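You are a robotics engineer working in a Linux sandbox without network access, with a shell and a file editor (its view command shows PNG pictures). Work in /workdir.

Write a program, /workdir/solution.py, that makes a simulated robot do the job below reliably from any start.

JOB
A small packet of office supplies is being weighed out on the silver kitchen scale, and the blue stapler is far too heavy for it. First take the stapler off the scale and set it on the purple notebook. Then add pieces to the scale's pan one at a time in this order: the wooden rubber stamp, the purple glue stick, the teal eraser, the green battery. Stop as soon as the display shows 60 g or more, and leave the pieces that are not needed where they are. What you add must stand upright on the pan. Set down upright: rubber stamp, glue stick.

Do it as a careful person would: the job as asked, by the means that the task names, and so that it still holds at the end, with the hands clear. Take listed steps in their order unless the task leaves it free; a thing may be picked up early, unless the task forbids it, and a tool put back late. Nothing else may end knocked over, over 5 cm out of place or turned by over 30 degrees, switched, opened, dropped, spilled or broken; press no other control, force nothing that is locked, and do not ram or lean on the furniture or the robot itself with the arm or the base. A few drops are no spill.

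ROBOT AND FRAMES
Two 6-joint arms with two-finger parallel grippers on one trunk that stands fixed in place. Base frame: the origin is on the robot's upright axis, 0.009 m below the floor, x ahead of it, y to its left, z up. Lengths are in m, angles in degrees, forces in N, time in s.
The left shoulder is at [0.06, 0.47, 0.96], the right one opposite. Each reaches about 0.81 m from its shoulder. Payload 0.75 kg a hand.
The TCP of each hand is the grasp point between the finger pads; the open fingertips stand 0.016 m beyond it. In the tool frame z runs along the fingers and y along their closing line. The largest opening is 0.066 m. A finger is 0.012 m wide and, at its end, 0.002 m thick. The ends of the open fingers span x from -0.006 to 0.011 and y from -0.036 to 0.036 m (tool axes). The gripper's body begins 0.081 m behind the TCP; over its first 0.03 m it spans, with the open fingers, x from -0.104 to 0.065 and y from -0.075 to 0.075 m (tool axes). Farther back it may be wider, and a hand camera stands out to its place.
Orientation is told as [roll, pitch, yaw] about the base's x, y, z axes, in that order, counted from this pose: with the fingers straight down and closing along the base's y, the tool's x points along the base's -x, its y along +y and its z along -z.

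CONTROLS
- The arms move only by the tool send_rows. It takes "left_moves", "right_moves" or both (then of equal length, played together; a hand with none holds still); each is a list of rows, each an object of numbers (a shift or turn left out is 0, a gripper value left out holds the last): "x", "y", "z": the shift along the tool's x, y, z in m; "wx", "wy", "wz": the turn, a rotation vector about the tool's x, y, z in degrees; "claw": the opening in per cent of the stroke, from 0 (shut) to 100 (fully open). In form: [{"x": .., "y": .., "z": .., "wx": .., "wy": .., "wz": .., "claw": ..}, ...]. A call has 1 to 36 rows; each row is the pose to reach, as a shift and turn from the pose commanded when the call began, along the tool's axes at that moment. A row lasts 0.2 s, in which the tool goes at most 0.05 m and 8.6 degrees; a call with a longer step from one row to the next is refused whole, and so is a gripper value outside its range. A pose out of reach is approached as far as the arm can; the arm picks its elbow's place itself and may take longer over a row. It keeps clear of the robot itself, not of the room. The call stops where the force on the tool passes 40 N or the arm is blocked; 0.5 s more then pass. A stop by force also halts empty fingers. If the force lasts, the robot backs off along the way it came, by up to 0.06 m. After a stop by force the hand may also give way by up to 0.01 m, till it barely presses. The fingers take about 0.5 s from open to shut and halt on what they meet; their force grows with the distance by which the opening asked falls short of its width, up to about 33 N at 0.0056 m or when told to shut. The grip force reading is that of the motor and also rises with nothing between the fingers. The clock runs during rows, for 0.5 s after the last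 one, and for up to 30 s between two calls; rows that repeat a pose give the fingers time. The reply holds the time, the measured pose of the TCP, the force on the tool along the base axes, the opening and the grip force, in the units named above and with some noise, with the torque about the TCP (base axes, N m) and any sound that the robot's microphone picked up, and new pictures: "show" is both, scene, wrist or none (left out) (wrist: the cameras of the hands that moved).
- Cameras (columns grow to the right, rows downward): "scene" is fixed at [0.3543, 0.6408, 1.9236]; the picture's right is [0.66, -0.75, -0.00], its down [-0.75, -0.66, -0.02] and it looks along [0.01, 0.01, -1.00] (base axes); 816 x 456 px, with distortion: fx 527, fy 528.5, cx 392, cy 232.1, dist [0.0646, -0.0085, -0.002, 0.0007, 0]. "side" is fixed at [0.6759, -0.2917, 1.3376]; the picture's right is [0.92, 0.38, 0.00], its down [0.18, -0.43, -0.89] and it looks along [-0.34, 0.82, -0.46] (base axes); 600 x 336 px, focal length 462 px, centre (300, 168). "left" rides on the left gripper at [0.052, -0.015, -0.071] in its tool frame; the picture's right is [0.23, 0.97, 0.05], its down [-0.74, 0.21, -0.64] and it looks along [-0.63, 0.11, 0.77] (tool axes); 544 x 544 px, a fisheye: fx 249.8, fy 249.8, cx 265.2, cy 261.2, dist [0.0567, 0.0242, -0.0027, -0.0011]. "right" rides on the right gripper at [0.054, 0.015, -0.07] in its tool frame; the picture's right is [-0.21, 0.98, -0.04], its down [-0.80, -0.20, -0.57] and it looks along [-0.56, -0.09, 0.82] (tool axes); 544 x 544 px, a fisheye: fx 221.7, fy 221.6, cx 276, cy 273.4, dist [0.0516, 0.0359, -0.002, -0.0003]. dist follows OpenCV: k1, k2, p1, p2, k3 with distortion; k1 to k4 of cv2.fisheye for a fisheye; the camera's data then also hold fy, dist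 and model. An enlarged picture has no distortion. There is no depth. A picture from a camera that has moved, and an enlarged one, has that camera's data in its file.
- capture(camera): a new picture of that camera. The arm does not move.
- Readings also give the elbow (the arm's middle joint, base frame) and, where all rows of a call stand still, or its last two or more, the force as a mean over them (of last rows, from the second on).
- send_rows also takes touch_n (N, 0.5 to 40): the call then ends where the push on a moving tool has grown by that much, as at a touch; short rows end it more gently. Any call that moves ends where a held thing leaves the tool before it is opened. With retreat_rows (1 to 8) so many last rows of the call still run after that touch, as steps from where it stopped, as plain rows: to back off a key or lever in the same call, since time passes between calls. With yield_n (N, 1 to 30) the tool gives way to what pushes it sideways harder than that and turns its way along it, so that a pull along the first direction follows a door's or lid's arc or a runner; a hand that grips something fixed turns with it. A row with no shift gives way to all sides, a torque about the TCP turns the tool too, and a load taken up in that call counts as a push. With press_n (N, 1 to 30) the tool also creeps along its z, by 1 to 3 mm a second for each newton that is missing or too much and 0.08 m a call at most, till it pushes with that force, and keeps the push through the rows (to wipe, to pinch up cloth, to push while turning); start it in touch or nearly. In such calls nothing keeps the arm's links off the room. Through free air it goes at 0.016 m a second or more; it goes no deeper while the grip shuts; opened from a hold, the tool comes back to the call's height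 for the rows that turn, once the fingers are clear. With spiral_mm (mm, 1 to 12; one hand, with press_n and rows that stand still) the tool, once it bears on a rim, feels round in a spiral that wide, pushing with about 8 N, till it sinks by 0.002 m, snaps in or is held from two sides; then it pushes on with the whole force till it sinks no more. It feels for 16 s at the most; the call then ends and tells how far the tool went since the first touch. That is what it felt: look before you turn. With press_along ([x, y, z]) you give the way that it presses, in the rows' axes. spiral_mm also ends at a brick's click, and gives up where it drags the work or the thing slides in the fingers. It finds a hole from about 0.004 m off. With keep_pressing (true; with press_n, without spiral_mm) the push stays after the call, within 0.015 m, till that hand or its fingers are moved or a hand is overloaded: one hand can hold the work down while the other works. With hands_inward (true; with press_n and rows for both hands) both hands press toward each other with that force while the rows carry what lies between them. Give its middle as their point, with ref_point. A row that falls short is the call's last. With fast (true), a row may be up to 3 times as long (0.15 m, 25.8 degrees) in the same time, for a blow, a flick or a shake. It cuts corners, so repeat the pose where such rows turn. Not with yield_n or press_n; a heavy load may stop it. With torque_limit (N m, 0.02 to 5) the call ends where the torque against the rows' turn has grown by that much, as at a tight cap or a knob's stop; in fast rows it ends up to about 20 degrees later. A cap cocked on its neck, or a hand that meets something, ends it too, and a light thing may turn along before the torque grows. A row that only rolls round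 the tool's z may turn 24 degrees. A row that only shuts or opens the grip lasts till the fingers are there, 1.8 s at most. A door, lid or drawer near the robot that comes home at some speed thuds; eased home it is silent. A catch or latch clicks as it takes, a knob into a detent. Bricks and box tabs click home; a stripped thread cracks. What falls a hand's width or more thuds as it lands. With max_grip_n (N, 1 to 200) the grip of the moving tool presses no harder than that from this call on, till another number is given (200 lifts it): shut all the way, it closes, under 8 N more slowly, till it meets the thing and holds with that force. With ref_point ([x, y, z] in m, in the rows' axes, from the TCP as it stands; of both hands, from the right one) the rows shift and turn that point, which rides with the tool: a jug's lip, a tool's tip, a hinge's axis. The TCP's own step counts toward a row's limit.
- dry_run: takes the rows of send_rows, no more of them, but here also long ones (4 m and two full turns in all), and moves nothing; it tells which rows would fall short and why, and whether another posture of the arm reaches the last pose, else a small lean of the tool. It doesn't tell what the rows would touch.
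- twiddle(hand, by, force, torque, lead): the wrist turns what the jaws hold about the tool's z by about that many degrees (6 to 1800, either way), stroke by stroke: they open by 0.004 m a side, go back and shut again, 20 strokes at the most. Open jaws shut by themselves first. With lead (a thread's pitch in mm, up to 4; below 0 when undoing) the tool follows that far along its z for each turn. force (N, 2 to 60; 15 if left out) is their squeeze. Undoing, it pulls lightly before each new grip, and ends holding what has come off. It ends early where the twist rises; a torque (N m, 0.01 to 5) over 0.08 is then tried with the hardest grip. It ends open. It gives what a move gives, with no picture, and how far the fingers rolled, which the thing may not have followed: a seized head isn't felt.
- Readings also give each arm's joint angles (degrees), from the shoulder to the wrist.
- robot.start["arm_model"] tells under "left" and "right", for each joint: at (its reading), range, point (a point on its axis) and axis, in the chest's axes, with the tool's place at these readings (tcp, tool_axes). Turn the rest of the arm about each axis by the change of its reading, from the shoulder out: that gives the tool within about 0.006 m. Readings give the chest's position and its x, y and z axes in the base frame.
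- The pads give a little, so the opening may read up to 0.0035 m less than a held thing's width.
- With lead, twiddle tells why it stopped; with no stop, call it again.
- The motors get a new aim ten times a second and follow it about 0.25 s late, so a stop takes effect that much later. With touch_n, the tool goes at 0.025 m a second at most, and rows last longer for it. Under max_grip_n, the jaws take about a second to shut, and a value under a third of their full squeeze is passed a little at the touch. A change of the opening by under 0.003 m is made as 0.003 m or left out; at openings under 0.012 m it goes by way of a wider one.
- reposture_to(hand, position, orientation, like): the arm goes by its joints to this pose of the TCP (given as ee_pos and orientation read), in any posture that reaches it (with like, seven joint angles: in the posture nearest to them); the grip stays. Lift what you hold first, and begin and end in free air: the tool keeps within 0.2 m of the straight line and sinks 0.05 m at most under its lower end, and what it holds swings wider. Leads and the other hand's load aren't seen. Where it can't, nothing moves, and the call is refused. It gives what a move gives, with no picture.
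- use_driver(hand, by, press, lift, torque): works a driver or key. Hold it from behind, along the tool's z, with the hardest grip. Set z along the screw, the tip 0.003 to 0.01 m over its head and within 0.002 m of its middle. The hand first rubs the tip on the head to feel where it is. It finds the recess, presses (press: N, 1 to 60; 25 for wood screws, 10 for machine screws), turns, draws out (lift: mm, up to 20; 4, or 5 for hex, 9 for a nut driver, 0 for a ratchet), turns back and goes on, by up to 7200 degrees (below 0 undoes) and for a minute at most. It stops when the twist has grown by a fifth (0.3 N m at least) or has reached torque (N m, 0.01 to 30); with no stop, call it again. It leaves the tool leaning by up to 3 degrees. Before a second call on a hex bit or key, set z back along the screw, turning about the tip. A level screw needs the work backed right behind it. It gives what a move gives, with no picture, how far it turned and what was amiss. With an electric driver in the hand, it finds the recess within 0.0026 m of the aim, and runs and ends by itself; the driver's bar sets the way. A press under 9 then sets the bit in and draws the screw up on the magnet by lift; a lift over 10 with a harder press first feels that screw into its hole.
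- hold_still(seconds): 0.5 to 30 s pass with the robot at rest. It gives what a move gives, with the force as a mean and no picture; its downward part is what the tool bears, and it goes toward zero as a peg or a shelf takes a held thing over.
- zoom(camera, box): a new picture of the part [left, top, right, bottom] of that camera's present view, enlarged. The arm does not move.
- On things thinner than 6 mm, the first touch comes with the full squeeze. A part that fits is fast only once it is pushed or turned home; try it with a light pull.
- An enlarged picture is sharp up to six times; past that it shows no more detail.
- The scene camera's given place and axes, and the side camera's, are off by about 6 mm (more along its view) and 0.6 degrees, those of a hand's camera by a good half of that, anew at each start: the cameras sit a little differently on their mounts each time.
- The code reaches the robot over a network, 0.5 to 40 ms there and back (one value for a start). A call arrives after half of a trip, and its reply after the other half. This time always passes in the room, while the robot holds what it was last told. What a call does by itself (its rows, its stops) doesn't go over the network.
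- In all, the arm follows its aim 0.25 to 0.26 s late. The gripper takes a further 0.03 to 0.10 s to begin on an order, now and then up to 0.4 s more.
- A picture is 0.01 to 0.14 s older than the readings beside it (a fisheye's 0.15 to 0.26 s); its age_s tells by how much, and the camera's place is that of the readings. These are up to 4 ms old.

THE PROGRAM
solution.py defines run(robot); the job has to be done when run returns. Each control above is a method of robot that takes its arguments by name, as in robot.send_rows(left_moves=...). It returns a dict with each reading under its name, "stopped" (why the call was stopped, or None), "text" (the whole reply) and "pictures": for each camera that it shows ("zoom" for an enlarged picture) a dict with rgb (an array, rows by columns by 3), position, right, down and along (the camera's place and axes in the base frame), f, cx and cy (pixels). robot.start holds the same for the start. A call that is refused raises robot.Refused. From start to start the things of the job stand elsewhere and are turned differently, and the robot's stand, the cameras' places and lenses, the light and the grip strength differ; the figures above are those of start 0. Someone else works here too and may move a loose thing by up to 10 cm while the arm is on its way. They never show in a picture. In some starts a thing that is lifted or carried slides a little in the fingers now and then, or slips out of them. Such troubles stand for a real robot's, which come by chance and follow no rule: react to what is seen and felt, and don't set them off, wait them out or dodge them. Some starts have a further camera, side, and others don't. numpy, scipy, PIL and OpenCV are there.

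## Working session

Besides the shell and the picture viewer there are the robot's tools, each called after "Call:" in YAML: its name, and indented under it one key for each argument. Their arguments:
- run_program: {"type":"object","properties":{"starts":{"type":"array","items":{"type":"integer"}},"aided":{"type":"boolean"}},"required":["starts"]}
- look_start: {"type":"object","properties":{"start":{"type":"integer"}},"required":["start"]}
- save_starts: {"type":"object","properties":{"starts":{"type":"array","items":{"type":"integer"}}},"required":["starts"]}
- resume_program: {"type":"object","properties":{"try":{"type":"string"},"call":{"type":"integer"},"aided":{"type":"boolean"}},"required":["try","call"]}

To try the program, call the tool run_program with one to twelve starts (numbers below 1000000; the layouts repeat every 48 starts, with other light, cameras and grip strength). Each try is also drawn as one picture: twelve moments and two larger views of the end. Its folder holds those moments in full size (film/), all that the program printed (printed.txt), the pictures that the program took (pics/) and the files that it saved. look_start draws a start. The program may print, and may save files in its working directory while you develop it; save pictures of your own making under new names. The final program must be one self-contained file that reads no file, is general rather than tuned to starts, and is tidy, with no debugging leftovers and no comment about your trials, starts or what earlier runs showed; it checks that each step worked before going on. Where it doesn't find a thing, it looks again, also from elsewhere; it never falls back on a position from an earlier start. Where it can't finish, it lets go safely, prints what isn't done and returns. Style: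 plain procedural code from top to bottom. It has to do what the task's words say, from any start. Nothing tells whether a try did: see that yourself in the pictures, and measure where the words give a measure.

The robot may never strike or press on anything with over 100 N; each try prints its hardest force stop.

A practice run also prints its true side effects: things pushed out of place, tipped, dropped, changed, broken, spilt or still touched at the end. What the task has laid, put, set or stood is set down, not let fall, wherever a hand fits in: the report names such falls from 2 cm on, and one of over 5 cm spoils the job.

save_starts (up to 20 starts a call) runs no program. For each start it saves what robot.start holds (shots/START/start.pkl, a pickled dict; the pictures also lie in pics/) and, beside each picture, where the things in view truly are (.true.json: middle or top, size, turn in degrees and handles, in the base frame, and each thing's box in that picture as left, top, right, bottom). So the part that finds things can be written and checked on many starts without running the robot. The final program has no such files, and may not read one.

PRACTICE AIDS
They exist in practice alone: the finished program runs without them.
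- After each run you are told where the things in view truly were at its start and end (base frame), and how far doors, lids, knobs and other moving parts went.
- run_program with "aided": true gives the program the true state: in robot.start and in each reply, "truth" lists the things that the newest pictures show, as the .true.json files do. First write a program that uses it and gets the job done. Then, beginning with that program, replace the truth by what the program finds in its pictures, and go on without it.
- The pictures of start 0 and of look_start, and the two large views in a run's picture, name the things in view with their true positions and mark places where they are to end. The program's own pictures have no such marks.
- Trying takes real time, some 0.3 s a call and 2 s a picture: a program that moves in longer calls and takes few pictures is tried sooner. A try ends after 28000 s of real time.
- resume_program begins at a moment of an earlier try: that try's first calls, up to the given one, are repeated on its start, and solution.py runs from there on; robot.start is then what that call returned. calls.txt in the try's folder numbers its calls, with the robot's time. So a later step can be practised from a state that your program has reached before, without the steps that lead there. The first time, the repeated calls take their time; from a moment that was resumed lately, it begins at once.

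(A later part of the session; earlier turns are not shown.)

```bash
cd /workdir && cat src/10_geom.py src/20_shapes.py src/30_camera.py src/40_fit.py
```

```text
import cv2
import numpy as np
from scipy import ndimage
from scipy.spatial import ConvexHull
from scipy.spatial.transform import Rotation

PIECES = ["stamp", "glue stick", "eraser", "battery"]
ENOUGH = 60

# ---------------------------------------------------------------- poses

UP = np.array([0.0, 0.0, 1.0])


def shift(x=0.0, y=0.0, z=0.0):
    pose = np.eye(4)
    pose[:3, 3] = x, y, z
    return pose


def turn(axis, degrees):
    i, j = {"x": (1, 2), "y": (2, 0), "z": (0, 1)}[axis]
    c, s = np.cos(np.radians(degrees)), np.sin(np.radians(degrees))
    pose = np.eye(4)
    pose[i, i], pose[i, j], pose[j, i], pose[j, j] = c, -s, s, c
    return pose


def frame(axes, origin):
    pose = np.eye(4)
    pose[:3, :3], pose[:3, 3] = axes, origin
    return pose


def inverse(pose):
    return frame(pose[:3, :3].T, -pose[:3, :3].T @ pose[:3, 3])


def apply(pose, points):
    return np.asarray(points) @ pose[:3, :3].T + pose[:3, 3]


def unit(vectors):
    return vectors / (np.linalg.norm(vectors, axis=-1, keepdims=True) + 1e-12)


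def nudge(step, pivot):
    """The motion that turns by step[3:] (radians) about pivot and shifts by step[:3]."""
    axes = Rotation.from_rotvec(step[3:]).as_matrix()
    return frame(axes, pivot + step[:3] - axes @ pivot)


def difference(a, b):
    """The shift and the turn (radians) that lead from pose a to pose b."""
    return np.r_[b[:3, 3] - a[:3, 3], Rotation.from_matrix(b[:3, :3] @ a[:3, :3].T).as_rotvec()]


def between(a, b, share):
    return nudge(share * difference(a, b), a[:3, 3]) @ a


def wrap(degrees):
    return (degrees + 180.0) % 360.0 - 180.0


def bearing(vector):
    return np.degrees(np.arctan2(vector[1], vector[0]))


def tilt(pose):
    return np.degrees(np.arccos(np.clip(pose[2, 2], -1, 1)))


# ---------------------------------------------------------------- shapes
# A shape is a list of convex parts. Sizes are given in mm from the middle of the foot.


def part(colour, points):
    points = np.asarray(points, float) / 1000
    hull = ConvexHull(points)
    points = points[hull.vertices]
    middle = (points.min(0) + points.max(0)) / 2
    return {"colour": colour, "points": points, "planes": np.unique(hull.equations.round(6), axis=0),
            "middle": middle, "radius": np.linalg.norm(points - middle, axis=1).max()}


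def slab(colour, length, width, low, high, corner=0.5, x=0, y=0):
    arc = np.radians([0, 30, 60, 90] if corner > 1 else [45])
    return part(colour, [(x + i * (length / 2 - corner + corner * np.cos(a)),
                          y + j * (width / 2 - corner + corner * np.sin(a)), z)
                         for i in (-1, 1) for j in (-1, 1) for a in arc for z in (low, high)])


def lathe(colour, profile, x=0, y=0):
    return part(colour, [(x + r * np.cos(a), y + r * np.sin(a), z)
                         for r, z in profile for a in np.radians(np.arange(0, 360, 22.5))])


def prism(colour, width, profile, rounding=0):
    ball = rounding * unit(np.indices((3, 3, 3)).reshape(3, -1).T - 1)
    return part(colour, np.vstack([ball + (i * (width / 2 - rounding), y, z) for y, z in profile for i in (-1, 1)]))


SHAPES = {
    "scale": [slab("steel", 168, 218, 17, 18, 18),
              slab("display", 60, 24, 18, 18.4, y=-86),
              lathe("black", [(9, 18), (9, 20)], x=55, y=-86),
              slab(None, 168, 218, 0, 17, 18)],
    "notebook": [slab("purple", 148, 210, 12, 13, 4), slab(None, 146, 208, 0, 12)],
    "stapler": [prism("blue", 31, [(-66.5, 38), (-66.5, 52.5), (-22, 52.5), (67.5, 38.5), (67.5, 37.5)], 3.5),
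                prism("blue", 38, [(-75, 0), (-75, 2), (-62, 7), (75, 7.5), (75, 0)]),
                slab(None, 22, 32, 55, 56.2, y=-42),
                prism(None, 20, [(-63, 21), (-63, 35), (66, 35), (66, 21)]),
                prism(None, 29, [(35, 10), (55, 32), (73, 32), (74, 10)])],
    "stamp": [lathe("wood", [(7.2, 36), (12.5, 50), (15.6, 57), (16.1, 63), (14.6, 69), (10, 74), (4, 77.5)]),
              lathe("wood", [(8.5, 15), (7.2, 36)]),
              slab("wood", 62, 30.5, 4, 15, 3),
              slab(None, 58, 27, 0, 4)],
    "glue stick": [lathe("cap top", [(12.2, 92), (12.2, 93), (10.5, 96), (5, 97)]),
                   lathe("cap wall", [(12.2, 58), (12.2, 92)]),
                   lathe("white", [(12, 0), (12, 58)]),
                   lathe("trim", [(12.1, 15), (12.1, 18)])],
    "eraser": [slab("teal", 39, 22.5, 0, 12, x=-10), slab("white", 62, 21.5, 0, 11.5)],
    "battery": [lathe("green", [(7.2, 0), (7.2, 49.5)])],
}

# The ways in which each thing can rest on a flat top, with its middle over the origin.
RESTS = {name: [np.eye(4)] for name in SHAPES}
RESTS["stapler"] += [shift(z=0.019) @ turn("y", side) @ shift(z=-0.025) for side in (-95, 95)]
RESTS["stamp"] += [shift(z=0.016) @ turn("x", 90) @ shift(z=-0.035), shift(z=0.024) @ turn("y", 108) @ shift(z=-0.035)]
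RESTS["glue stick"] += [shift(z=0.0122) @ turn("y", 90) @ shift(z=-0.048)]
RESTS["battery"] += [shift(z=0.0072) @ turn("y", 90) @ shift(z=-0.025)]


def fingers(opening):
    """The two fingers in the tool's axes, with the links behind them that hide the view."""
    inward = (66 - 1000 * opening) / 2
    blade = [(-1.1, 32.5, 15.3), (8.5, 32.5, 15.3), (-1.1, 34.3, 15.3), (8.5, 34.3, 15.3),
             (-15.5, 36.4, -25), (16, 36.4, -25), (-16, 48.6, -25), (17.7, 48.6, -25)]
    link = [(x, y, z) for x in (-30, 26) for y in (37, 56 + inward) for z in (-22, -62)]
    return [part(colour, (np.array(points) + [0, -inward, 0.3 * inward]) * [1, side, 1])
            for side in (-1, 1) for colour, points in (("black", blade), (None, link))]


# ---------------------------------------------------------------- cameras


def make_view(picture, camera=None):
    """A picture with its camera's pose and its colours as brightness and two ratios, in logs."""
    view = dict(picture, camera=camera)
    axes = np.array([picture["right"], picture["down"], picture["along"]]).T
    view["pose"] = view["given"] = frame(Rotation.from_matrix(axes).as_matrix(), picture["position"])
    logs = np.log(cv2.GaussianBlur(picture["rgb"].astype(np.float32), (0, 0), 0.7) + 8)
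    view["colours"] = np.dstack([logs.mean(2), logs[..., 0] - logs[..., 1], logs[..., 2] - logs[..., 1]])
    return view


def project(view, points):
    x, y, z = np.moveaxis(apply(inverse(view["pose"]), points), -1, 0)
    if view.get("model") == "fisheye":
        r = np.hypot(x, y) + 1e-12
        angle = np.minimum(np.arctan2(r, z), 1.7)
        gain = angle * np.polyval([*view["dist"][::-1], 1], angle ** 2) / r
        u, v = x * gain, y * gain
    else:
        k1, k2, p1, p2, k3 = view.get("dist", np.zeros(5))
        x, y = x / np.maximum(z, 1e-3), y / np.maximum(z, 1e-3)
        rr = np.minimum(x * x + y * y, 2.0)
        gain = np.polyval([k3, k2, k1, 1], rr)
        u = x * gain + 2 * p1 * x * y + p2 * (rr + 2 * x * x)
        v = y * gain + 2 * p2 * x * y + p1 * (rr + 2 * y * y)
    return np.stack([view["cx"] + view["f"] * u, view["cy"] + view.get("fy", view["f"]) * v], -1)


def in_picture(view, pixels, margin=2):
    rows, columns = view["rgb"].shape[:2]
    inside = ((pixels >= margin) & (pixels <= [columns - 1 - margin, rows - 1 - margin])).all(-1)
    if view.get("model") == "fisheye":
        inside &= np.linalg.norm(pixels - [view["cx"], view["cy"]], axis=-1) < 1.12 * view["f"] - margin
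    return inside


def sample(image, pixels):
    pixels = np.asarray(pixels, np.float32)
    if pixels.ndim == 2:
        return sample(image, pixels[None])[0]
    return cv2.remap(image, pixels, None, cv2.INTER_LINEAR, borderMode=cv2.BORDER_REPLICATE)


def first_hit(piece, eye, targets):
    """Where rays from the eye enter a convex part, as a share of the way to their targets."""
    rays = targets - eye
    hit = np.full(len(rays), np.inf)
    to_middle = piece["middle"] - eye
    near = to_middle @ to_middle - (unit(rays) @ to_middle) ** 2 < piece["radius"] ** 2
    if near.any():
        slope = rays[near] @ piece["planes"][:, :3].T + 1e-15
        share = -(piece["planes"][:, :3] @ eye + piece["planes"][:, 3]) / slope
        enter = np.where(slope < 0, share, -np.inf).max(1)
        leave = np.where(slope > 0, share, np.inf).min(1)
        hit[near] = np.where((enter < leave) & (enter > 0), enter, np.inf)
    return hit


def silhouette(piece, eye, spacing):
    """Points along a part's outline as the eye sees it, and the outward direction at each."""
    rays = piece["points"] - eye
    ahead = unit(unit(rays).mean(0))
    depth = rays @ ahead
    if depth.min() < 0.005:
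        return np.zeros((0, 3)), np.zeros((0, 3))
    across = unit(np.cross(ahead, np.eye(3)[np.abs(ahead).argmin()]))
    flat = np.stack([rays @ across, rays @ np.cross(ahead, across)], 1) / depth[:, None]
    ring = rays[cv2.convexHull(flat.astype(np.float32), returnPoints=False)[:, 0]]
    following = np.roll(ring, -1, 0)
    ends = np.r_[0, np.cumsum(np.linalg.norm(unit(following) - unit(ring), axis=1))]
    count = int(np.clip(ends[-1] / spacing, 16, 90))
    place = np.interp((np.arange(count) + 0.5) / count * ends[-1], ends, np.arange(len(ends)))
    edge = place.astype(int)
    outward = unit(np.cross(following, ring))
    return eye + ring[edge] + (following - ring)[edge] * (place - edge)[:, None], outward[edge]


def colour_from(piece, pose, eye):
    """A part's colour. The glossy cap is all purple from the side; from above, its wall mirrors the desk."""
    if piece["colour"] in ("cap top", "cap wall") and unit(apply(inverse(pose), eye) - 0.075 * UP)[2] < 0.87:
        return "purple"
    return piece["colour"]


def outline(view, bodies, screens=()):
    """The visible outline of bodies (pairs of shape and pose): points, outward directions, colours."""
    eye = view["pose"][:3, 3]
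    parts = [(piece, pose) for shape, pose in bodies for piece in shape]
    points, outward, owner = [np.zeros((0, 3))], [np.zeros((0, 3))], []
    for index, (piece, pose) in enumerate(parts):
        if piece["colour"]:
            spots, normals = silhouette(piece, apply(inverse(pose), eye), 4 / view["f"])
            points.append(apply(pose, spots))
            outward.append(normals @ pose[:3, :3].T)
            owner += [index] * len(spots)
    points, outward, owner = np.vstack(points), np.vstack(outward), np.array(owner, int)
    parts += [(piece, pose) for shape, pose in screens for piece in shape]
    colours = np.array([colour_from(piece, pose, eye) for piece, pose in parts], object)
    keep = in_picture(view, project(view, points))
    points, outward, owner = points[keep], outward[keep], owner[keep]
    aside = outward * np.linalg.norm(points - eye, axis=1, keepdims=True) * 1.5 / view["f"]
    probes = np.vstack([points - aside, points + aside])
    hits = np.array([first_hit(piece, apply(inverse(pose), eye), apply(inverse(pose), probes)) for piece, pose in parts])
    inside, outside = np.split(hits, 2, axis=1)
    keep = (colours[inside.argmin(0)] == colours[owner]) & (outside.min(0) > 0.99)
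    keep &= np.isinf(outside.min(0)) | (colours[outside.argmin(0)] != colours[owner])
    return points[keep], outward[keep], colours[owner[keep]]


# ---------------------------------------------------------------- colours and outline fitting

FAINT = ["white", "trim", "cap wall"]


def ramp(values, low, high):
    return np.clip((values - low) / (high - low), 0, 1).astype(np.float32)


def commonest(colours):
    """The colour in the densest cluster of hues."""
    colours = colours[::max(1, len(colours) // 600)]
    close = np.linalg.norm(colours[:, None, 1:] - colours[None, :, 1:], axis=2) < 0.05
    return np.median(colours[close[close.sum(1).argmax()]], 0)


def classify(view, desk, grey):
    """Gives the view a soft mask for each colour, from how desk and neutral grey look in it."""
    light = view["colours"][..., 0] - desk[0]
    red, blue = np.moveaxis(cv2.GaussianBlur(view["colours"], (0, 0), 0.6)[..., 1:] - grey[1:], -1, 0)
    desk_red, desk_blue = desk[1:] - grey[1:]
    hue, strength = np.degrees(np.arctan2(blue, red)), np.hypot(red, blue)
    off_desk = np.hypot(red - desk_red, blue - desk_blue)
    masks = {name: ramp(np.abs(wrap(hue - middle)), width + 8, width - 4) * ramp(strength, 0.5 * least, 1.2 * least)
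             for name, middle, width, least in [("purple", 52, 38, 0.17), ("blue", 137, 25, 0.11),
                                                ("teal", 180, 14, 0.2), ("green", 214, 20, 0.18),
                                                ("wood", -54, 24, 0.25), ("display", 214, 35, 0.05)]}
    masks["wood"] *= ramp(red - desk_red - 0.3 * (blue - desk_blue), 0.05, 0.13)
    masks["steel"] = masks["white"] = ramp(off_desk / (strength + off_desk + 1e-6), 0.4, 0.65) * ramp(strength, 0.2, 0.12)
    masks["trim"] = masks["cap top"] = masks["cap wall"] = masks["purple"]
    masks["black"] = ramp(light, -0.6, -1.0)
    masks["desk"] = ramp(off_desk / (strength + off_desk + 1e-6), 0.5, 0.38) * ramp(off_desk, 0.25, 0.17) * ramp(light, -1.2, -0.9)
    view.update(masks=masks, desk=desk, grey=grey, blurred={})


def mask_at(view, colours, pixels, blur=0):
    """The mask of each point's own colour at its pixels (points run along the first axis)."""
    values = np.zeros(pixels.shape[:-1], np.float32)
    for colour in set(colours):
        if (colour, blur) not in view["blurred"]:
            mask = view["masks"][colour]
            view["blurred"][colour, blur] = cv2.GaussianBlur(mask, (0, 0), blur) if blur else mask
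        values[colours == colour] = sample(view["blurred"][colour, blur], pixels[colours == colour])
    return values


def picture_motion(view, points, outward, pivot):
    """Pixels of outline points, their normals, and how they move with a shift and a turn about pivot."""
    pixels = project(view, points)
    by_shift = np.stack([(project(view, points + 1e-5 * axis) - pixels) / 1e-5 for axis in np.eye(3)], -1)
    by_turn = np.cross((points - pivot)[:, None], by_shift)
    tangent = unit(np.einsum("nij,nj->ni", by_shift, np.cross(points - view["pose"][:3, 3], outward)))
    return pixels, tangent[:, ::-1] * [1, -1], np.concatenate([by_shift, by_turn], -1)


def find_edges(view, pixels, normals, colours, reach):
    """The distance along each normal to the nearest clear edge of that colour, and how clear it is."""
    steps = np.arange(-reach - 3, reach + 4)
    lines = pixels[:, None] + normals[:, None] * steps[:, None]
    rgb = ndimage.gaussian_filter1d(sample(view["rgb"], lines).astype(float), 0.7, axis=1)
    mask = mask_at(view, colours, lines)
    change = rgb[:, 2:] - rgb[:, :-2]
    slope = np.linalg.norm(change - 0.5 * change.mean(2, keepdims=True), axis=2)[:, 1:-1]
    slope /= rgb.mean((1, 2))[:, None] + 10
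    floor = 0.25 * (np.isin(colours, FAINT)[:, None] + (colours == "cap top")[:, None] * mask[:, :-6])
    step = np.maximum((mask[:, :-6] + mask[:, 1:-5] - mask[:, 5:-1] - mask[:, 6:]) / 2, floor)
    before, here, after = slope[:, :-2], slope[:, 1:-1], slope[:, 2:]
    clear = (here >= before) * (here >= after) * here / (here + 0.06) * ramp(step, 0.05, 0.5)
    best = (clear * (1 - 0.35 * np.abs(steps[3:-3]) / reach)).argmax(1)
    at = np.arange(len(best)), best
    fine = (after[at] - before[at]) / (4 * here[at] - 2 * after[at] - 2 * before[at] + 1e-9)
    return best - reach + np.clip(fine, -0.5, 0.5), clear[at]


def search(view, bodies, screens, pivot, spread):
    """A wide random search for the motion (in units of spread) that lays the outlines on their colours."""
    points, outward, colours = outline(view, bodies, screens)
    if len(points) < 8:
        return np.zeros(6)
    pixels, normals, motion = picture_motion(view, points, outward, pivot)
    motion = motion @ spread
    random = np.random.default_rng(0)
    mean, root = np.zeros(6), np.eye(6) * 1.3
    for blur in (8, 8, 4, 4, 2, 2):
        tries = mean + random.normal(size=(400, 6)) @ root.T
        moved = pixels[:, None] + np.swapaxes(motion @ tries.T, 1, 2)
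        gap = normals[:, None] * (blur + 1)
        contrast = mask_at(view, colours, moved - gap, blur) - mask_at(view, colours, moved + gap, blur)
        best = tries[np.argsort(0.003 * (tries ** 2).sum(1) - contrast.mean(0))[:40]]
        mean, root = best.mean(0), np.linalg.cholesky(np.cov(best.T) * 1.5 + 1e-4 * np.eye(6))
    return mean


def fit(view, bodies, screens, pivot, spread, wide=False):
    """The common motion of the bodies that lays their outlines on the picture's edges.

    The columns of spread are the motions (shift, then turn about pivot) that count as one standard deviation.
    """
    amount = search(view, bodies, screens, pivot, spread) if wide else np.zeros(6)
    for reach in (10, 6, 4, 3):
        move = nudge(spread @ amount, pivot)
        points, outward, colours = outline(view, [(shape, move @ pose) for shape, pose in bodies], screens)
        if len(points) < 8:
            break
        pixels, normals, motion = picture_motion(view, points, outward, apply(move, pivot))
        distance, clear = find_edges(view, pixels, normals, colours, reach)
        rows = np.einsum("ni,nij->nj", normals, motion) @ spread
        change = np.zeros(6)
        for width in (reach, reach / 2, reach / 3, reach / 3):
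            weights = clear / (1 + ((distance - rows @ change) / width) ** 2) ** 2 / 4
            change = np.linalg.solve(rows.T * weights @ rows + np.eye(6), rows.T @ (weights * distance) - amount)
        amount += change
    return nudge(spread @ amount, pivot)


def agreement(view, bodies, screens=(), faint=0.0):
    """The share of the visible outline that lies on an edge of its colour; faint is the weight of pale parts."""
    points, outward, colours = outline(view, bodies, screens)
    weights = np.where(np.isin(colours, FAINT), faint, 1.0)
    if weights.sum() < 6:
        return 0.0
    pixels, normals, _ = picture_motion(view, points, outward, np.zeros(3))
    allowed = np.clip(0.001 * view["f"] / np.linalg.norm(points - view["pose"][:3, 3], axis=1), 0.5, 4) + 0.8
    distance, clear = find_edges(view, pixels, normals, colours, int(allowed.max()) + 2)
    return float(np.average((np.abs(distance) < allowed) & (clear > 0.2), weights=weights))


def spread_of(shift_mm, turn_degrees, axes=np.eye(3)):
    sizes = np.r_[np.ones(3) * shift_mm / 1000, np.radians(np.ones(3) * turn_degrees)]
    return np.kron(np.eye(2), axes) * sizes
```

```bash
cd /workdir && cat src/50_arm.py src/60_find.py src/70_plan.py
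```

```text
# ---------------------------------------------------------------- arms

SHOULDERS = {"left": np.array([0.06, 0.47, 0.96]), "right": np.array([0.06, -0.47, 0.96])}
UPPER_ARM, FOREARM, WRIST_TO_TCP = 0.3059, 0.30, 0.20
FULL_OPENING = 0.066
LOADS = {"stapler": 0.2, "stamp": 0.04, "glue stick": 0.04}
SUNK = np.array([0, 1, 0.6, 0, 0, 0])
ROW_KEYS = ("x", "y", "z", "wx", "wy", "wz")


def hand_pose(point, yaw=0.0, lean=0.0):
    """The tool at a point, its fingers leaning from straight down toward the direction yaw."""
    return shift(*point) @ turn("z", yaw) @ turn("y", 180 - lean)


def wrist_of(hand, poses):
    return poses[..., :3, 3] - WRIST_TO_TCP * poses[..., :3, 2] - SHOULDERS[hand]


def joints_for(hand, poses):
    """Waist, shoulder, elbow and the three wrist angles (degrees) for one tool pose or many."""
    wrist = wrist_of(hand, poses)
    x, y, z = np.moveaxis(wrist, -1, 0)
    elbow = np.arccos(np.clip(((wrist ** 2).sum(-1) - UPPER_ARM ** 2 - FOREARM ** 2) / (2 * UPPER_ARM * FOREARM), -1, 1))
    waist = np.arctan2(y, x)
    shoulder = np.arctan2(np.hypot(x, y), z) - np.arctan2(FOREARM * np.sin(elbow), UPPER_ARM + FOREARM * np.cos(elbow))
    forearm = (Rotation.from_rotvec(np.multiply.outer(waist, UP))
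               * Rotation.from_rotvec(np.multiply.outer(shoulder + elbow, [0, 1, 0]))).as_matrix()
    rest = np.swapaxes(forearm, -1, -2) @ poses[..., :3, :3]
    return np.degrees(np.stack([waist, shoulder, elbow, np.arctan2(rest[..., 1, 2], rest[..., 0, 2]),
                                np.arccos(np.clip(rest[..., 2, 2], -1, 1)),
                                np.arctan2(rest[..., 2, 1], -rest[..., 2, 0])], -1))


def pose_for(hand, joints):
    return (shift(*SHOULDERS[hand]) @ turn("z", joints[0]) @ turn("y", joints[1]) @ shift(z=UPPER_ARM)
            @ turn("y", joints[2]) @ shift(z=FOREARM) @ turn("z", joints[3]) @ turn("y", joints[4])
            @ turn("z", joints[5]) @ shift(z=WRIST_TO_TCP))


def lag(joints, sense, load):
    """How far each soft joint trails its aim (degrees), from weight and from friction against its last motion."""
    lever = (UPPER_ARM * np.sin(np.radians(joints[1])) + FOREARM * np.sin(np.radians(joints[1] + joints[2]))) / 0.6
    weight = np.array([0, -lever * (1.85 + 2.8 * load), -0.27, 0, 0, 0])
    friction = np.array([0.15, lever * (1.4 + 2.1 * load), 0.47, 0.13, 0.28, 0.19])
    return weight + 0.85 * friction * sense


def aim_for(hand, arm, joints, bias):
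    """The command under which the arm comes to rest at these joint angles."""
    return pose_for(hand, joints + lag(joints, arm["sense"], arm["load"]) + bias[0]) @ bias[1]


def guess_aim(hand, arm):
    arm["aim"] = aim_for(hand, arm, joints_for(hand, arm["pose"]), (np.zeros(6), np.eye(4)))


def bias_of(hand, arm):
    """What the lag leaves unexplained of the present command: in the arm's joints, and at the tool."""
    joints = joints_for(hand, arm["pose"])
    lead = (joints_for(hand, arm["aim"]) - joints - lag(joints, arm["sense"], arm["load"])) * [1, 1, 1, 0, 0, 0]
    return lead, inverse(aim_for(hand, arm, joints, (lead, np.eye(4)))) @ arm["aim"]


def note(job, reply):
    """Keeps the readings of a reply."""
    for hand in SHOULDERS:
        if hand + "_ee_pos" in reply:
            axes = Rotation.from_euler("xyz", reply[hand + "_orientation"], degrees=True).as_matrix()
            job[hand]["pose"] = frame(axes, reply[hand + "_ee_pos"]) @ turn("y", 180)
            job[hand]["opening"] = reply[hand + "_opening"]


def send(job, hand, aims, claw=None):
    """Sends a hand through commanded poses. Tells whether it got through without a stop."""
    arm, steps = job[hand], []
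    for before, aim in zip([arm["aim"]] + aims, aims):
        gap = difference(before, aim)
        count = int(max(np.linalg.norm(gap[:3]) / 0.045, np.degrees(np.linalg.norm(gap[3:])) / 7)) + 1
        steps += [between(before, aim, (index + 1) / count) for index in range(count)]
    while steps:
        rows = []
        for aim in steps[:36]:
            gap = difference(np.eye(4), inverse(arm["aim"]) @ aim)
            if np.linalg.norm(gap[3:]) > 1.6:
                break
            rows.append(dict(zip(ROW_KEYS, np.r_[gap[:3], np.degrees(gap[3:])].tolist())))
            if claw is not None:
                rows[-1]["claw"] = claw
        reply = job["robot"].send_rows(**{hand + "_moves": rows})
        note(job, reply)
        miss = difference(arm["pose"], steps[len(rows) - 1])
        if reply["stopped"] or "out of reach" in reply["text"] or np.linalg.norm(miss[3:]) > 0.2:
            arm["sense"] = SUNK
            guess_aim(hand, arm)
            return False
        arm["aim"], steps = steps[len(rows) - 1], steps[len(rows):]
    return True


def glide(job, hand, goals, step):
    """Moves the tool, as its motors read it, in straight lines through the goals, leading each joint by its lag."""
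    arm, aims = job[hand], []
    joints, bias = joints_for(hand, arm["pose"]), bias_of(hand, arm)
    arm["load"] = LOADS.get(arm["holds"], 0.0)
    for before, goal in zip([arm["pose"]] + goals, goals):
        gap = difference(before, goal)
        count = int(max(np.linalg.norm(gap[:3]), 0.2 * np.linalg.norm(gap[3:])) / step) + 1
        for index in range(count):
            wanted = joints_for(hand, between(before, goal, (index + 1) / count))
            arm["sense"] = np.clip(arm["sense"] + (wanted - joints) / 0.06, -1, 1)
            aims.append(aim_for(hand, arm, wanted, bias))
            joints = wanted
    return send(job, hand, aims + aims[-1:])


def move(job, hand, goals, step, tolerance):
    """Glides through the goals and corrects what is left at the last one. Tells whether it got there."""
    left = np.inf
    for _ in range(4):
        if not glide(job, hand, goals, step):
            return False
        gap = difference(job[hand]["pose"], goals[-1])
        before, left, goals = left, max(np.linalg.norm(gap[:3]), np.linalg.norm(gap[3:]) / 8), goals[-1:]
        if left < tolerance or (left > 0.005 and abs(left - before) < 0.15 * before):
            break
    return left < tolerance + 0.005


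def swing(job, hand, goal):
    """Takes the empty hand to a goal on an arc round its shoulder, high over the desk."""
    ends = [job[hand]["pose"], goal]
    ends = [shift(z=max(0.0, job["level"] + 0.19 - pose[2, 3])) @ pose for pose in ends]
    first, last = (joints_for(hand, pose) for pose in ends)
    way = []
    for share in np.linspace(0, 1, 7):
        waist = turn("z", first[0] + share * (last[0] - first[0]))
        axes = (waist @ between(turn("z", -first[0]) @ ends[0], turn("z", -last[0]) @ ends[1], share))[:3, :3]
        wrist = SHOULDERS[hand] + wrist_of(hand, pose_for(hand, first + share * (last - first)))
        way.append(frame(axes, wrist + WRIST_TO_TCP * axes[:, 2]))
    return move(job, hand, way + [goal], step=0.03, tolerance=0.008)


def grip(job, hand, opening):
    return send(job, hand, [job[hand]["aim"]] * 4, claw=100 * min(opening / FULL_OPENING, 1))


# ---------------------------------------------------------------- finding things

CELL = 0.005
PLAN_CORNER = np.array([-0.1, -1.35])
PLAN_SIZE = np.array([220, 540])
PLAN = PLAN_CORNER + CELL * np.moveaxis(np.indices(PLAN_SIZE), 0, -1)
TRUNK, TRUNK_TOP = (PLAN[..., 0] < 0.185) & (np.abs(PLAN[..., 1]) < 0.605), 0.835
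WORKSPACE = (PLAN[..., 0] > 0.18) & (np.hypot(PLAN[..., 0] - 0.06, np.abs(PLAN[..., 1]) - 0.47) < 0.85)


def cells_of(points):
    return np.clip(np.rint((points[..., :2] - PLAN_CORNER) / CELL), 0, PLAN_SIZE - 1).astype(np.int32)


def at_height(places, height):
    return np.concatenate([places, np.full(places.shape[:-1] + (1,), height)], -1)


def shadow(eye, points, height):
    """Where the lines from the eye through the points meet a level plane."""
    return eye[:2] + (points - eye)[..., :2] * (height - eye[2]) / np.minimum((points - eye)[..., 2:], -0.01)


def bodies_of(job, without=()):
    return [(SHAPES[name], pose) for name, pose in job["things"].items() if name not in without]


def level_under(job, name, pose):
    """The height of the top that a thing at this place would rest on."""
    for support, half, top in (("scale", (0.085, 0.11), 0.018), ("notebook", (0.074, 0.105), 0.013)):
        if name not in ("scale", "notebook") and support in job["things"]:
            if (np.abs((inverse(job["things"][support]) @ pose)[:2, 3]) < half).all():
                return job["level"] + top
    return job["level"]


def likely_places(job, view, name):
    """The middles of the patches in a view that have a thing's main colour and about its size."""
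    main = SHAPES[name][0]
    height = job["level"] + main["middle"][2]
    pixels = project(view, at_height(PLAN, height))
    mask = sample(view["masks"][main["colour"]], pixels) * in_picture(view, pixels)
    if name == "scale":
        mask = np.maximum(mask, sample(view["masks"]["blue"], pixels))
    if name == "glue stick" and "notebook" in job["things"]:
        ground = at_height(shadow(view["pose"][:3, 3], at_height(PLAN, height), job["level"]), job["level"])
        mask *= (np.abs(apply(inverse(job["things"]["notebook"]), ground)[..., :2]) > (0.084, 0.115)).any(-1)
    size = 0.4 * np.sqrt(np.prod(np.sort(np.ptp(main["points"], axis=0))[1:])) / CELL
    blobs = (cv2.GaussianBlur(mask, (0, 0), size) - cv2.GaussianBlur(mask, (0, 0), 1.8 * size)) * WORKSPACE
    if name != "scale" and "scale" in job["things"]:
        blobs *= ramp(np.linalg.norm(PLAN - job["things"]["scale"][:2, 3], axis=2), 0.6, 0.35)
    peaks = (blobs == ndimage.maximum_filter(blobs, int(3 * size) + 5)) & (blobs > 0.03)
    return at_height(PLAN[peaks][np.argsort(-blobs[peaks])[:5]], height)


def votes_for(view, colour, pixels):
    """How much each pixel speaks for or against a part of that colour lying there."""
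    mask = sample(view["masks"][colour], pixels)
    if colour == "white":
        return 0.15 * (mask - max(0.4, np.percentile(mask, 70)))
    if colour == "steel":
        mask = np.maximum(mask, sample(view["masks"]["blue"], pixels))
    return np.maximum(mask - 0.4, -0.1 if colour == "cap wall" else -0.4)


def guesses(job, view, name, place):
    """The poses near a place whose coloured silhouettes best cover those colours in the view."""
    shape, eye = SHAPES[name], view["pose"][:3, 3]
    span = np.ptp(np.vstack([piece["points"] for piece in shape]), axis=0).max()
    cell, half, play = span / 60, 75, 25
    patch = place[:2] + cell * (np.moveaxis(np.indices([2 * (half + play) + 1] * 2), 0, -1) - half - play)
    pixels = project(view, at_height(patch, place[2]))
    colours = sorted({piece["colour"] for piece in shape} - {None})
    votes = [votes_for(view, colour, pixels) * in_picture(view, pixels) for colour in colours]
    found = []
    for rest in RESTS[name]:
        tried = []
        for yaw in range(0, 360, 10):
            pose = shift(z=level_under(job, name, shift(*place))) @ turn("z", yaw) @ rest
            middle = apply(pose, shape[0]["middle"])
            pose[:2, 3] += shadow(eye, place, middle[2]) - middle[:2]
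            drawn = np.zeros([2 * half + 1] * 2, np.uint8)
            for piece in sorted(shape, key=lambda piece: round(apply(pose, piece["middle"])[2], 4)):
                corners = np.rint((shadow(eye, apply(pose, piece["points"]), place[2]) - place[:2]) / cell + half)
                cv2.fillConvexPoly(drawn, cv2.convexHull(corners[:, ::-1].astype(np.int32)),
                                   ([None] + colours).index(piece["colour"]))
            score = sum(cv2.matchTemplate(vote, np.float32(drawn == index + 1), cv2.TM_CCORR)
                        for index, vote in enumerate(votes))
            pose[:2, 3] += cell * (np.array(np.unravel_index(score.argmax(), score.shape)) - play)
            tried.append((score.max(), pose))
        best = int(np.argmax([score for score, _ in tried]))
        found += [tried[best], tried[best - 18]]
    most = max(score for score, _ in found)
    return [(score / most, pose) for score, pose in found if score > 0.7 * most]


def refine(view, name, pose, screens, play_mm, height_mm=0):
    """Shifts and turns a thing on its top till its outline fits. Gives the pose and how well it agrees."""
    spread = spread_of((play_mm, play_mm, height_mm), (0, 0, 2 * play_mm))
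    pose = fit(view, [(SHAPES[name], pose)], screens, pose[:3, 3], spread, wide=not height_mm) @ pose
    return pose, agreement(view, [(SHAPES[name], pose)], screens, faint=0.3)


def match(job, view, name, place):
    """The best fitting pose of a thing near a place, and how well it agrees with the view."""
    screens, fits = bodies_of(job, without=[name]), [(0.0, None, 0.0)]
    for cover, pose in guesses(job, view, name, place):
        pose, score = refine(view, name, pose, screens, 3)
        whole = agreement(view, [(SHAPES[name], pose)], screens, faint=1.0)
        fits.append((whole + 2 * cover - 0.1 * (tilt(pose) > 45), pose, (score + whole) / 2))
    return max(fits, key=lambda result: result[0])[1:]


def colours_at(view, points):
    pixels = project(view, points)
    return sample(cv2.GaussianBlur(view["colours"], (0, 0), 1.5), pixels)[in_picture(view, pixels)]


def scene_view(job, picture):
    """The view of the overhead camera, its colours judged against the desk and the robot's own grey."""
    view = make_view(picture, "scene")
    middle = shadow(view["pose"][:3, 3], apply(view["pose"], UP), job["level"])
    ahead = colours_at(view, at_height(PLAN[WORKSPACE & (np.linalg.norm(PLAN - middle, axis=2) < 0.45)], job["level"]))
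    ahead = ahead[ahead[:, 0] > np.percentile(ahead[:, 0], 75) - 0.7]
    warmth = ahead[:, 1] - 2 * ahead[:, 2]
    desk = commonest(ahead[warmth > np.median(warmth)])
    trunk = colours_at(view, at_height(PLAN[TRUNK], TRUNK_TOP))
    classify(view, desk, commonest(trunk) if len(trunk) > 100 else desk + [0, -0.07, 0.28])
    return view


# ---------------------------------------------------------------- planning

PAN = shift(y=0.018, z=0.018)
PAN_HALF = np.array([0.073, 0.070])
COVER = shift(z=0.013)
COVER_HALF = np.array([0.074, 0.105])
PAD = shift(x=-0.003)
CLEARANCE, LOOK_HEIGHT = 0.018, 0.11
HOPELESS = 30.0

# Points on the open hand in the tool's axes (mm), each with the room that it needs below it.
HAND_POINTS = np.array(
    [(x, y, 15, 1) for x in (-1, 9) for y in (-35, -17, 17, 35)]
    + [(x, y, -25, 5) for x in (-17, 17) for y in (-49, -25, 25, 49)]
    + [(x, y, -60, 10) for x in (-30, 26) for y in (-58, 58)]
    + [(62, y, -62, 12) for y in (-22, 0, 22)]
    + [(x, y, -81, 12) for x in (-70, -35, 0, 35, 65) for y in (-75, -50, -25, 0, 25, 50, 75)]
    + [(x, y, z, 12) for x in (-104, 65) for y in (-40, -13, 13, 40) for z in (-85, -111, -135)]
    + [(x, y, z, 12) for x in (-50, 50) for y in (-30, 0, 30) for z in (-160, -190, -220)]) / 1000


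def grasps_of(name, lying):
    """The tool's poses on a thing with their costs, and the turns of the thing that are alike to the fingers."""
    if name == "stapler":
        return [(hand_pose((0, -0.0003 * lean, 0.042), 90 + askew, lean) @ PAD, abs(askew) / 8)
                for lean in (0, 15, 25, 35, 43, 50, 56) for askew in (-14, -7, 0, 7, 14)], (0, 180)
    if name == "eraser":
        return [(hand_pose((-0.0002 * lean, 0, 0.019 - 0.00005 * lean), 0, lean) @ PAD, 0)
                for lean in (0, 15, 25, 35, 42)], (0, 180)
    height = {"stamp": 0.058, "glue stick": 0.066, "battery": 0.042}[name]
    yaws, alike = (range(0, 180, 30), (0, 180)) if name == "stamp" else ((0,), range(0, 360, 15))
    leans, backs = (range(-130, 140, 10), (0.003, 0.011)) if lying else (range(0, 70, 10), (0.003,))
    return [(hand_pose((0, 0, height), yaw, lean) @ shift(z=-back) @ PAD, 60 * back)
            for yaw in yaws for lean in leans for back in backs], alike


def footprint(points):
    covered = np.zeros(PLAN_SIZE, np.uint8)
    return cv2.fillConvexPoly(covered, cv2.convexHull(cells_of(points)[:, ::-1].copy()), 1) > 0


def height_maps(job, name):
    """The top of whatever stands round one thing, widened by a tight and by a generous margin."""
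    heights = np.where(TRUNK, TRUNK_TOP, job["clutter"] + job["level"])
    for shape, pose in bodies_of(job, without=[name]):
        for piece in shape:
            points = apply(pose, piece["points"])
            heights = np.maximum(heights, footprint(points) * points[:, 2].max())
    pose = job["things"][name]
    own = ndimage.binary_dilation(footprint(apply(pose, body_points(name, 0)[:, :3])))
    discs = [cv2.getStructuringElement(cv2.MORPH_ELLIPSE, (size, size)) for size in (5, 11)]
    return [np.where(own, level_under(job, name, pose), cv2.dilate(heights, disc)) for disc in discs]


def overlap(heights, poses, points):
    """How far the points, riding on each pose, reach below the tops of things."""
    places = points[:, :3] @ np.swapaxes(poses[:, :3, :3], 1, 2) + poses[:, None, :3, 3]
    cells = cells_of(places)
    return (heights[cells[..., 0], cells[..., 1]] + points[:, 3] - places[..., 2]).max(1)


def crowding(maps, poses, points, weights):
    return sum(weight * ramp(overlap(heights, poses, points), 0, 0.012) for heights, weight in zip(maps, weights))


def body_points(name, room):
    """Points spread through a thing's box, in the form of HAND_POINTS."""
    corners = np.vstack([piece["points"] for piece in SHAPES[name]])
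    sides = [np.linspace(low, high, int((high - low) / 0.025) + 2) for low, high in zip(corners.min(0), corners.max(0))]
    return np.stack(np.meshgrid(*sides, room), -1).reshape(-1, 4)


def awkwardness(job, maps, hand, poses):
    """The cost of tool poses: for stretch, for joints near their ends, and for lack of room round the hand."""
    costs = np.full(len(poses), np.inf)
    wrists = wrist_of(hand, poses)
    reach = np.linalg.norm(wrists, axis=1)
    able = (reach < 0.58) & (np.hypot(*wrists[:, :2].T) > 0.15) & (poses[:, 2, 2] < -0.3) & (np.abs(poses[:, 2, 1]) < 0.14)
    if able.any():
        poses, reach, joints = poses[able], reach[able], np.abs(joints_for(hand, poses[able]))
        lean = np.degrees(np.arccos(np.clip(-poses[:, 2, 2], -1, 1)))
        costs[able] = (np.interp(reach, (0.17, 0.25, 0.48, 0.54, 0.56, 0.58), (3, 0, 0, 0.6, 1.5, 5))
                       + np.interp(lean, (0, 30, 45, 60, 72), (0, 0.15, 0.4, 1.2, 3))
                       + np.interp(joints[:, 3], (0, 100, 150, 170), (0, 0.3, 1.5, 99))
                       + np.interp(joints[:, 4], (5, 12, 22, 105, 118, 124), (99, 2, 0, 0, 2, 99))
                       + np.interp(joints[:, 5], (0, 150, 172), (0, 0.4, 99))
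                       + crowding(maps, poses, HAND_POINTS, (12, 2))
                       + 99 * (overlap(np.full(PLAN_SIZE, job["level"]), poses, HAND_POINTS) > 0.004))
    return costs


def placings(job, maps, name, support):
    """Poses for a thing on the notebook, the scale's pan or the desk, with their costs."""
    now = job["things"][name]
    rests = [np.eye(4)]
    if support == "desk":
        spots = [shift(now[0, 3] + x, now[1, 3] + y, job["level"])
                 for x in np.arange(-0.33, 0.1, 0.03) for y in np.arange(-0.3, 0.31, 0.03)]
        if tilt(now) > 45:
            rests.append(shift(-now[0, 3], -now[1, 3], -level_under(job, name, now)) @ now)
    else:
        top = job["things"][support] @ (PAN if support == "scale" else COVER)
        spots = [top @ shift(x, y) for x in np.linspace(-0.045, 0.045, 7) for y in np.linspace(-0.045, 0.045, 7)]
    turns = np.array([turn("z", yaw) @ rest for rest in rests for yaw in range(0, 360, 15)])
    poses = (np.array(spots)[:, None] @ turns).reshape(-1, 4, 4)
    points = body_points(name, -0.002)
    cells = cells_of(np.linspace(now[:3, 3], poses[:, :3, 3], 30))
    costs = (crowding(maps, poses, points, (40, 2)) + 2 * np.linalg.norm(poses[:, :3, 3] - now[:3, 3], axis=1)
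             + 10 * np.maximum(maps[1][cells[..., 0], cells[..., 1]].max(0) - job["level"] - 0.02, 0))
    if support == "desk":
        among = ConvexHull(np.vstack([apply(pose, shape[-1]["points"])[:, :2] for shape, pose in bodies_of(job)]))
        costs += 99 * ((poses[:, :2, 3] @ among.equations[:, :2].T + among.equations[:, 2]).max(1) > 0)
    else:
        local = inverse(top) @ poses
        extent = np.abs(points[:, :3] @ np.swapaxes(local[:, :2, :3], 1, 2) + local[:, None, :2, 3]).max(1)
        if support == "scale":
            costs += np.interp((extent - PAN_HALF).max(1), (-0.02, -0.01, -0.005, 0), (0, 0.3, 1, 99))
            costs += np.interp(np.hypot(*local[:, :2, 3].T), (0.03, 0.045, 0.065), (0, 0.5, 3))
            eye, display = job["eye"], apply(job["things"]["scale"], SHAPES["scale"][1]["middle"])
            sight = display + np.linspace(0, points[:, 2].max(), 5)[:, None] * (eye - display) / (eye - display)[2]
            costs += 3 * (np.linalg.norm(poses[:, None, :2, 3] - sight[:, :2], axis=2).min(1) < 0.04)
            if name == "stamp" and "glue stick" in job["things"]:
                costs += 50 * (0.045 + local[:, :2, 3] @ unit((inverse(top) @ job["things"]["glue stick"])[:2, 3]))
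        else:
            costs += 12 * np.hypot(*local[:, :2, 3].T) + np.interp((extent - COVER_HALF).max(1), (-0.012, 0.004, 0.02), (0, 1, 10))
    return poses[costs < 10], costs[costs < 10]


def turning(take, puts):
    """A cost that grows with the turn from one tool pose to each of the others."""
    return 0.3 * (3 - (puts[:, :3, :3] * take[:3, :3]).sum((1, 2)))


def cramp(hand, poses):
    """The cost of passing through tool poses: for the wrist's spin, and for coming near the arm's limits."""
    joints, wrists = joints_for(hand, poses), wrist_of(hand, poses)
    if np.linalg.norm(wrists, axis=1).max() > 0.587 or np.hypot(*wrists[:, :2].T).min() < 0.14:
        return np.inf
    return (np.abs(np.diff(joints[:, [3, 5]], axis=0)).sum() / 250 + 99 * (np.abs(joints[:, [3, 5]]).max() > 172)
            + np.interp(joints[:, 4].min(), (6, 12, 20), (99, 1.5, 0)) + np.interp(joints[:, 4].max(), (118, 124), (0, 99)))


def raised(heights, poses, name, held):
    """Tool poses, lifted just so far that the hand and the held thing clear what is below them."""
    needed = np.maximum(overlap(heights, poses @ held, body_points(name, CLEARANCE)), overlap(heights, poses, HAND_POINTS))
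    return np.array([shift(z=rise) for rise in ndimage.maximum_filter1d(needed, 5, mode="nearest")]) @ poses


def route(job, maps, name, hand, take, put):
    """The lowest easy way for the tool from take to put, round what stands between them, and its cost."""
    gap, held = difference(take, put), inverse(take) @ job["things"][name]
    shares = np.linspace(0, 1, int(max(np.linalg.norm(gap[:3]) / 0.012, np.linalg.norm(gap[3:]) / 0.08)) + 3)
    straight, aside = np.array([between(take, put, share) for share in shares]), unit(np.cross(UP, gap[:3]))
    down = np.array([shift(z=height) for height in np.linspace(LOOK_HEIGHT, 0, 6)])
    options = []
    for bow in np.linspace(-0.15, 0.15, 11):
        poses = np.array([shift(*(aside * bow * np.sin(np.pi * share))) for share in shares]) @ straight
        lifted = raised(maps[0], poses, name, held)
        rises = (raised(maps[1], poses, name, held) + lifted - 2 * poses)[:, 2, 3] / 2 - CLEARANCE
        options.append((cramp(hand, np.concatenate([down @ take, lifted, down[::-1] @ put]))
                        + 15 * rises.max() + 15 * rises.mean() + 3 * abs(bow), poses))
    return min(options, key=lambda option: option[0])


def cheapest(job, maps, name, options, best):
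    """The way that costs least with its route, of the best so far and options (cost, hand, take, put)."""
    for cost, hand, take, put in sorted(options, key=lambda option: option[0])[:40]:
        if cost + 0.5 < best["cost"]:
            extra, poses = route(job, maps, name, hand, take, put)
            if cost + extra < best["cost"]:
                best = {"cost": cost + extra, "hand": hand, "route": poses, "held": inverse(take) @ job["things"][name]}
    return best


def plan(job, name, support):
    """The best hand, grasp and route for a thing; only as far as the desk where no one grasp serves both ends."""
    maps = height_maps(job, name)
    grasps, alike = grasps_of(name, tilt(job["things"][name]) > 45)
    starts = np.array([job["things"][name] @ turn("z", yaw) for yaw in alike])
    goals, goal_costs = placings(job, maps, name, support)
    if not len(goals):
        return None
    holds, options = [], []
    for hand in SHOULDERS:
        for grasp, extra in grasps:
            taking = awkwardness(job, maps, hand, starts @ grasp) + extra
            taking += sum(2.0 * (np.linalg.norm((starts @ grasp - pose) * [1, 1, 1, 10], axis=(1, 2)) < 0.3) for pose in job["missed"])
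            setting = awkwardness(job, maps, hand, goals @ grasp) + goal_costs
            take = starts[taking.argmin()] @ grasp
            if min(taking.min(), setting.min()) < HOPELESS:
                holds.append((hand, grasp, take, taking.min(), setting.min() + extra))
                total = taking.min() + setting + turning(take, goals @ grasp)
                options.append((total.min(), hand, take, goals[total.argmin()] @ grasp))
    best = cheapest(job, maps, name, options, {"cost": HOPELESS})
    stops, stop_costs = placings(job, maps, name, "desk") if best["cost"] > 6 else ([], [])
    if len(stops) and holds:
        halts = [awkwardness(job, maps, hand, stops @ grasp) for hand, grasp, *_ in holds]
        onward = np.min([halt + hold[4] for halt, hold in zip(halts, holds)], 0)
        options = []
        for halt, (hand, grasp, take, taking, _) in zip(halts, holds):
            total = 3.5 + taking + halt + stop_costs + onward + turning(take, stops @ grasp)
            options.append((total.min(), hand, take, stops[total.argmin()] @ grasp))
        best = cheapest(job, maps, name, options, best)
    return dict(best, maps=maps) if best["cost"] < HOPELESS else None
```

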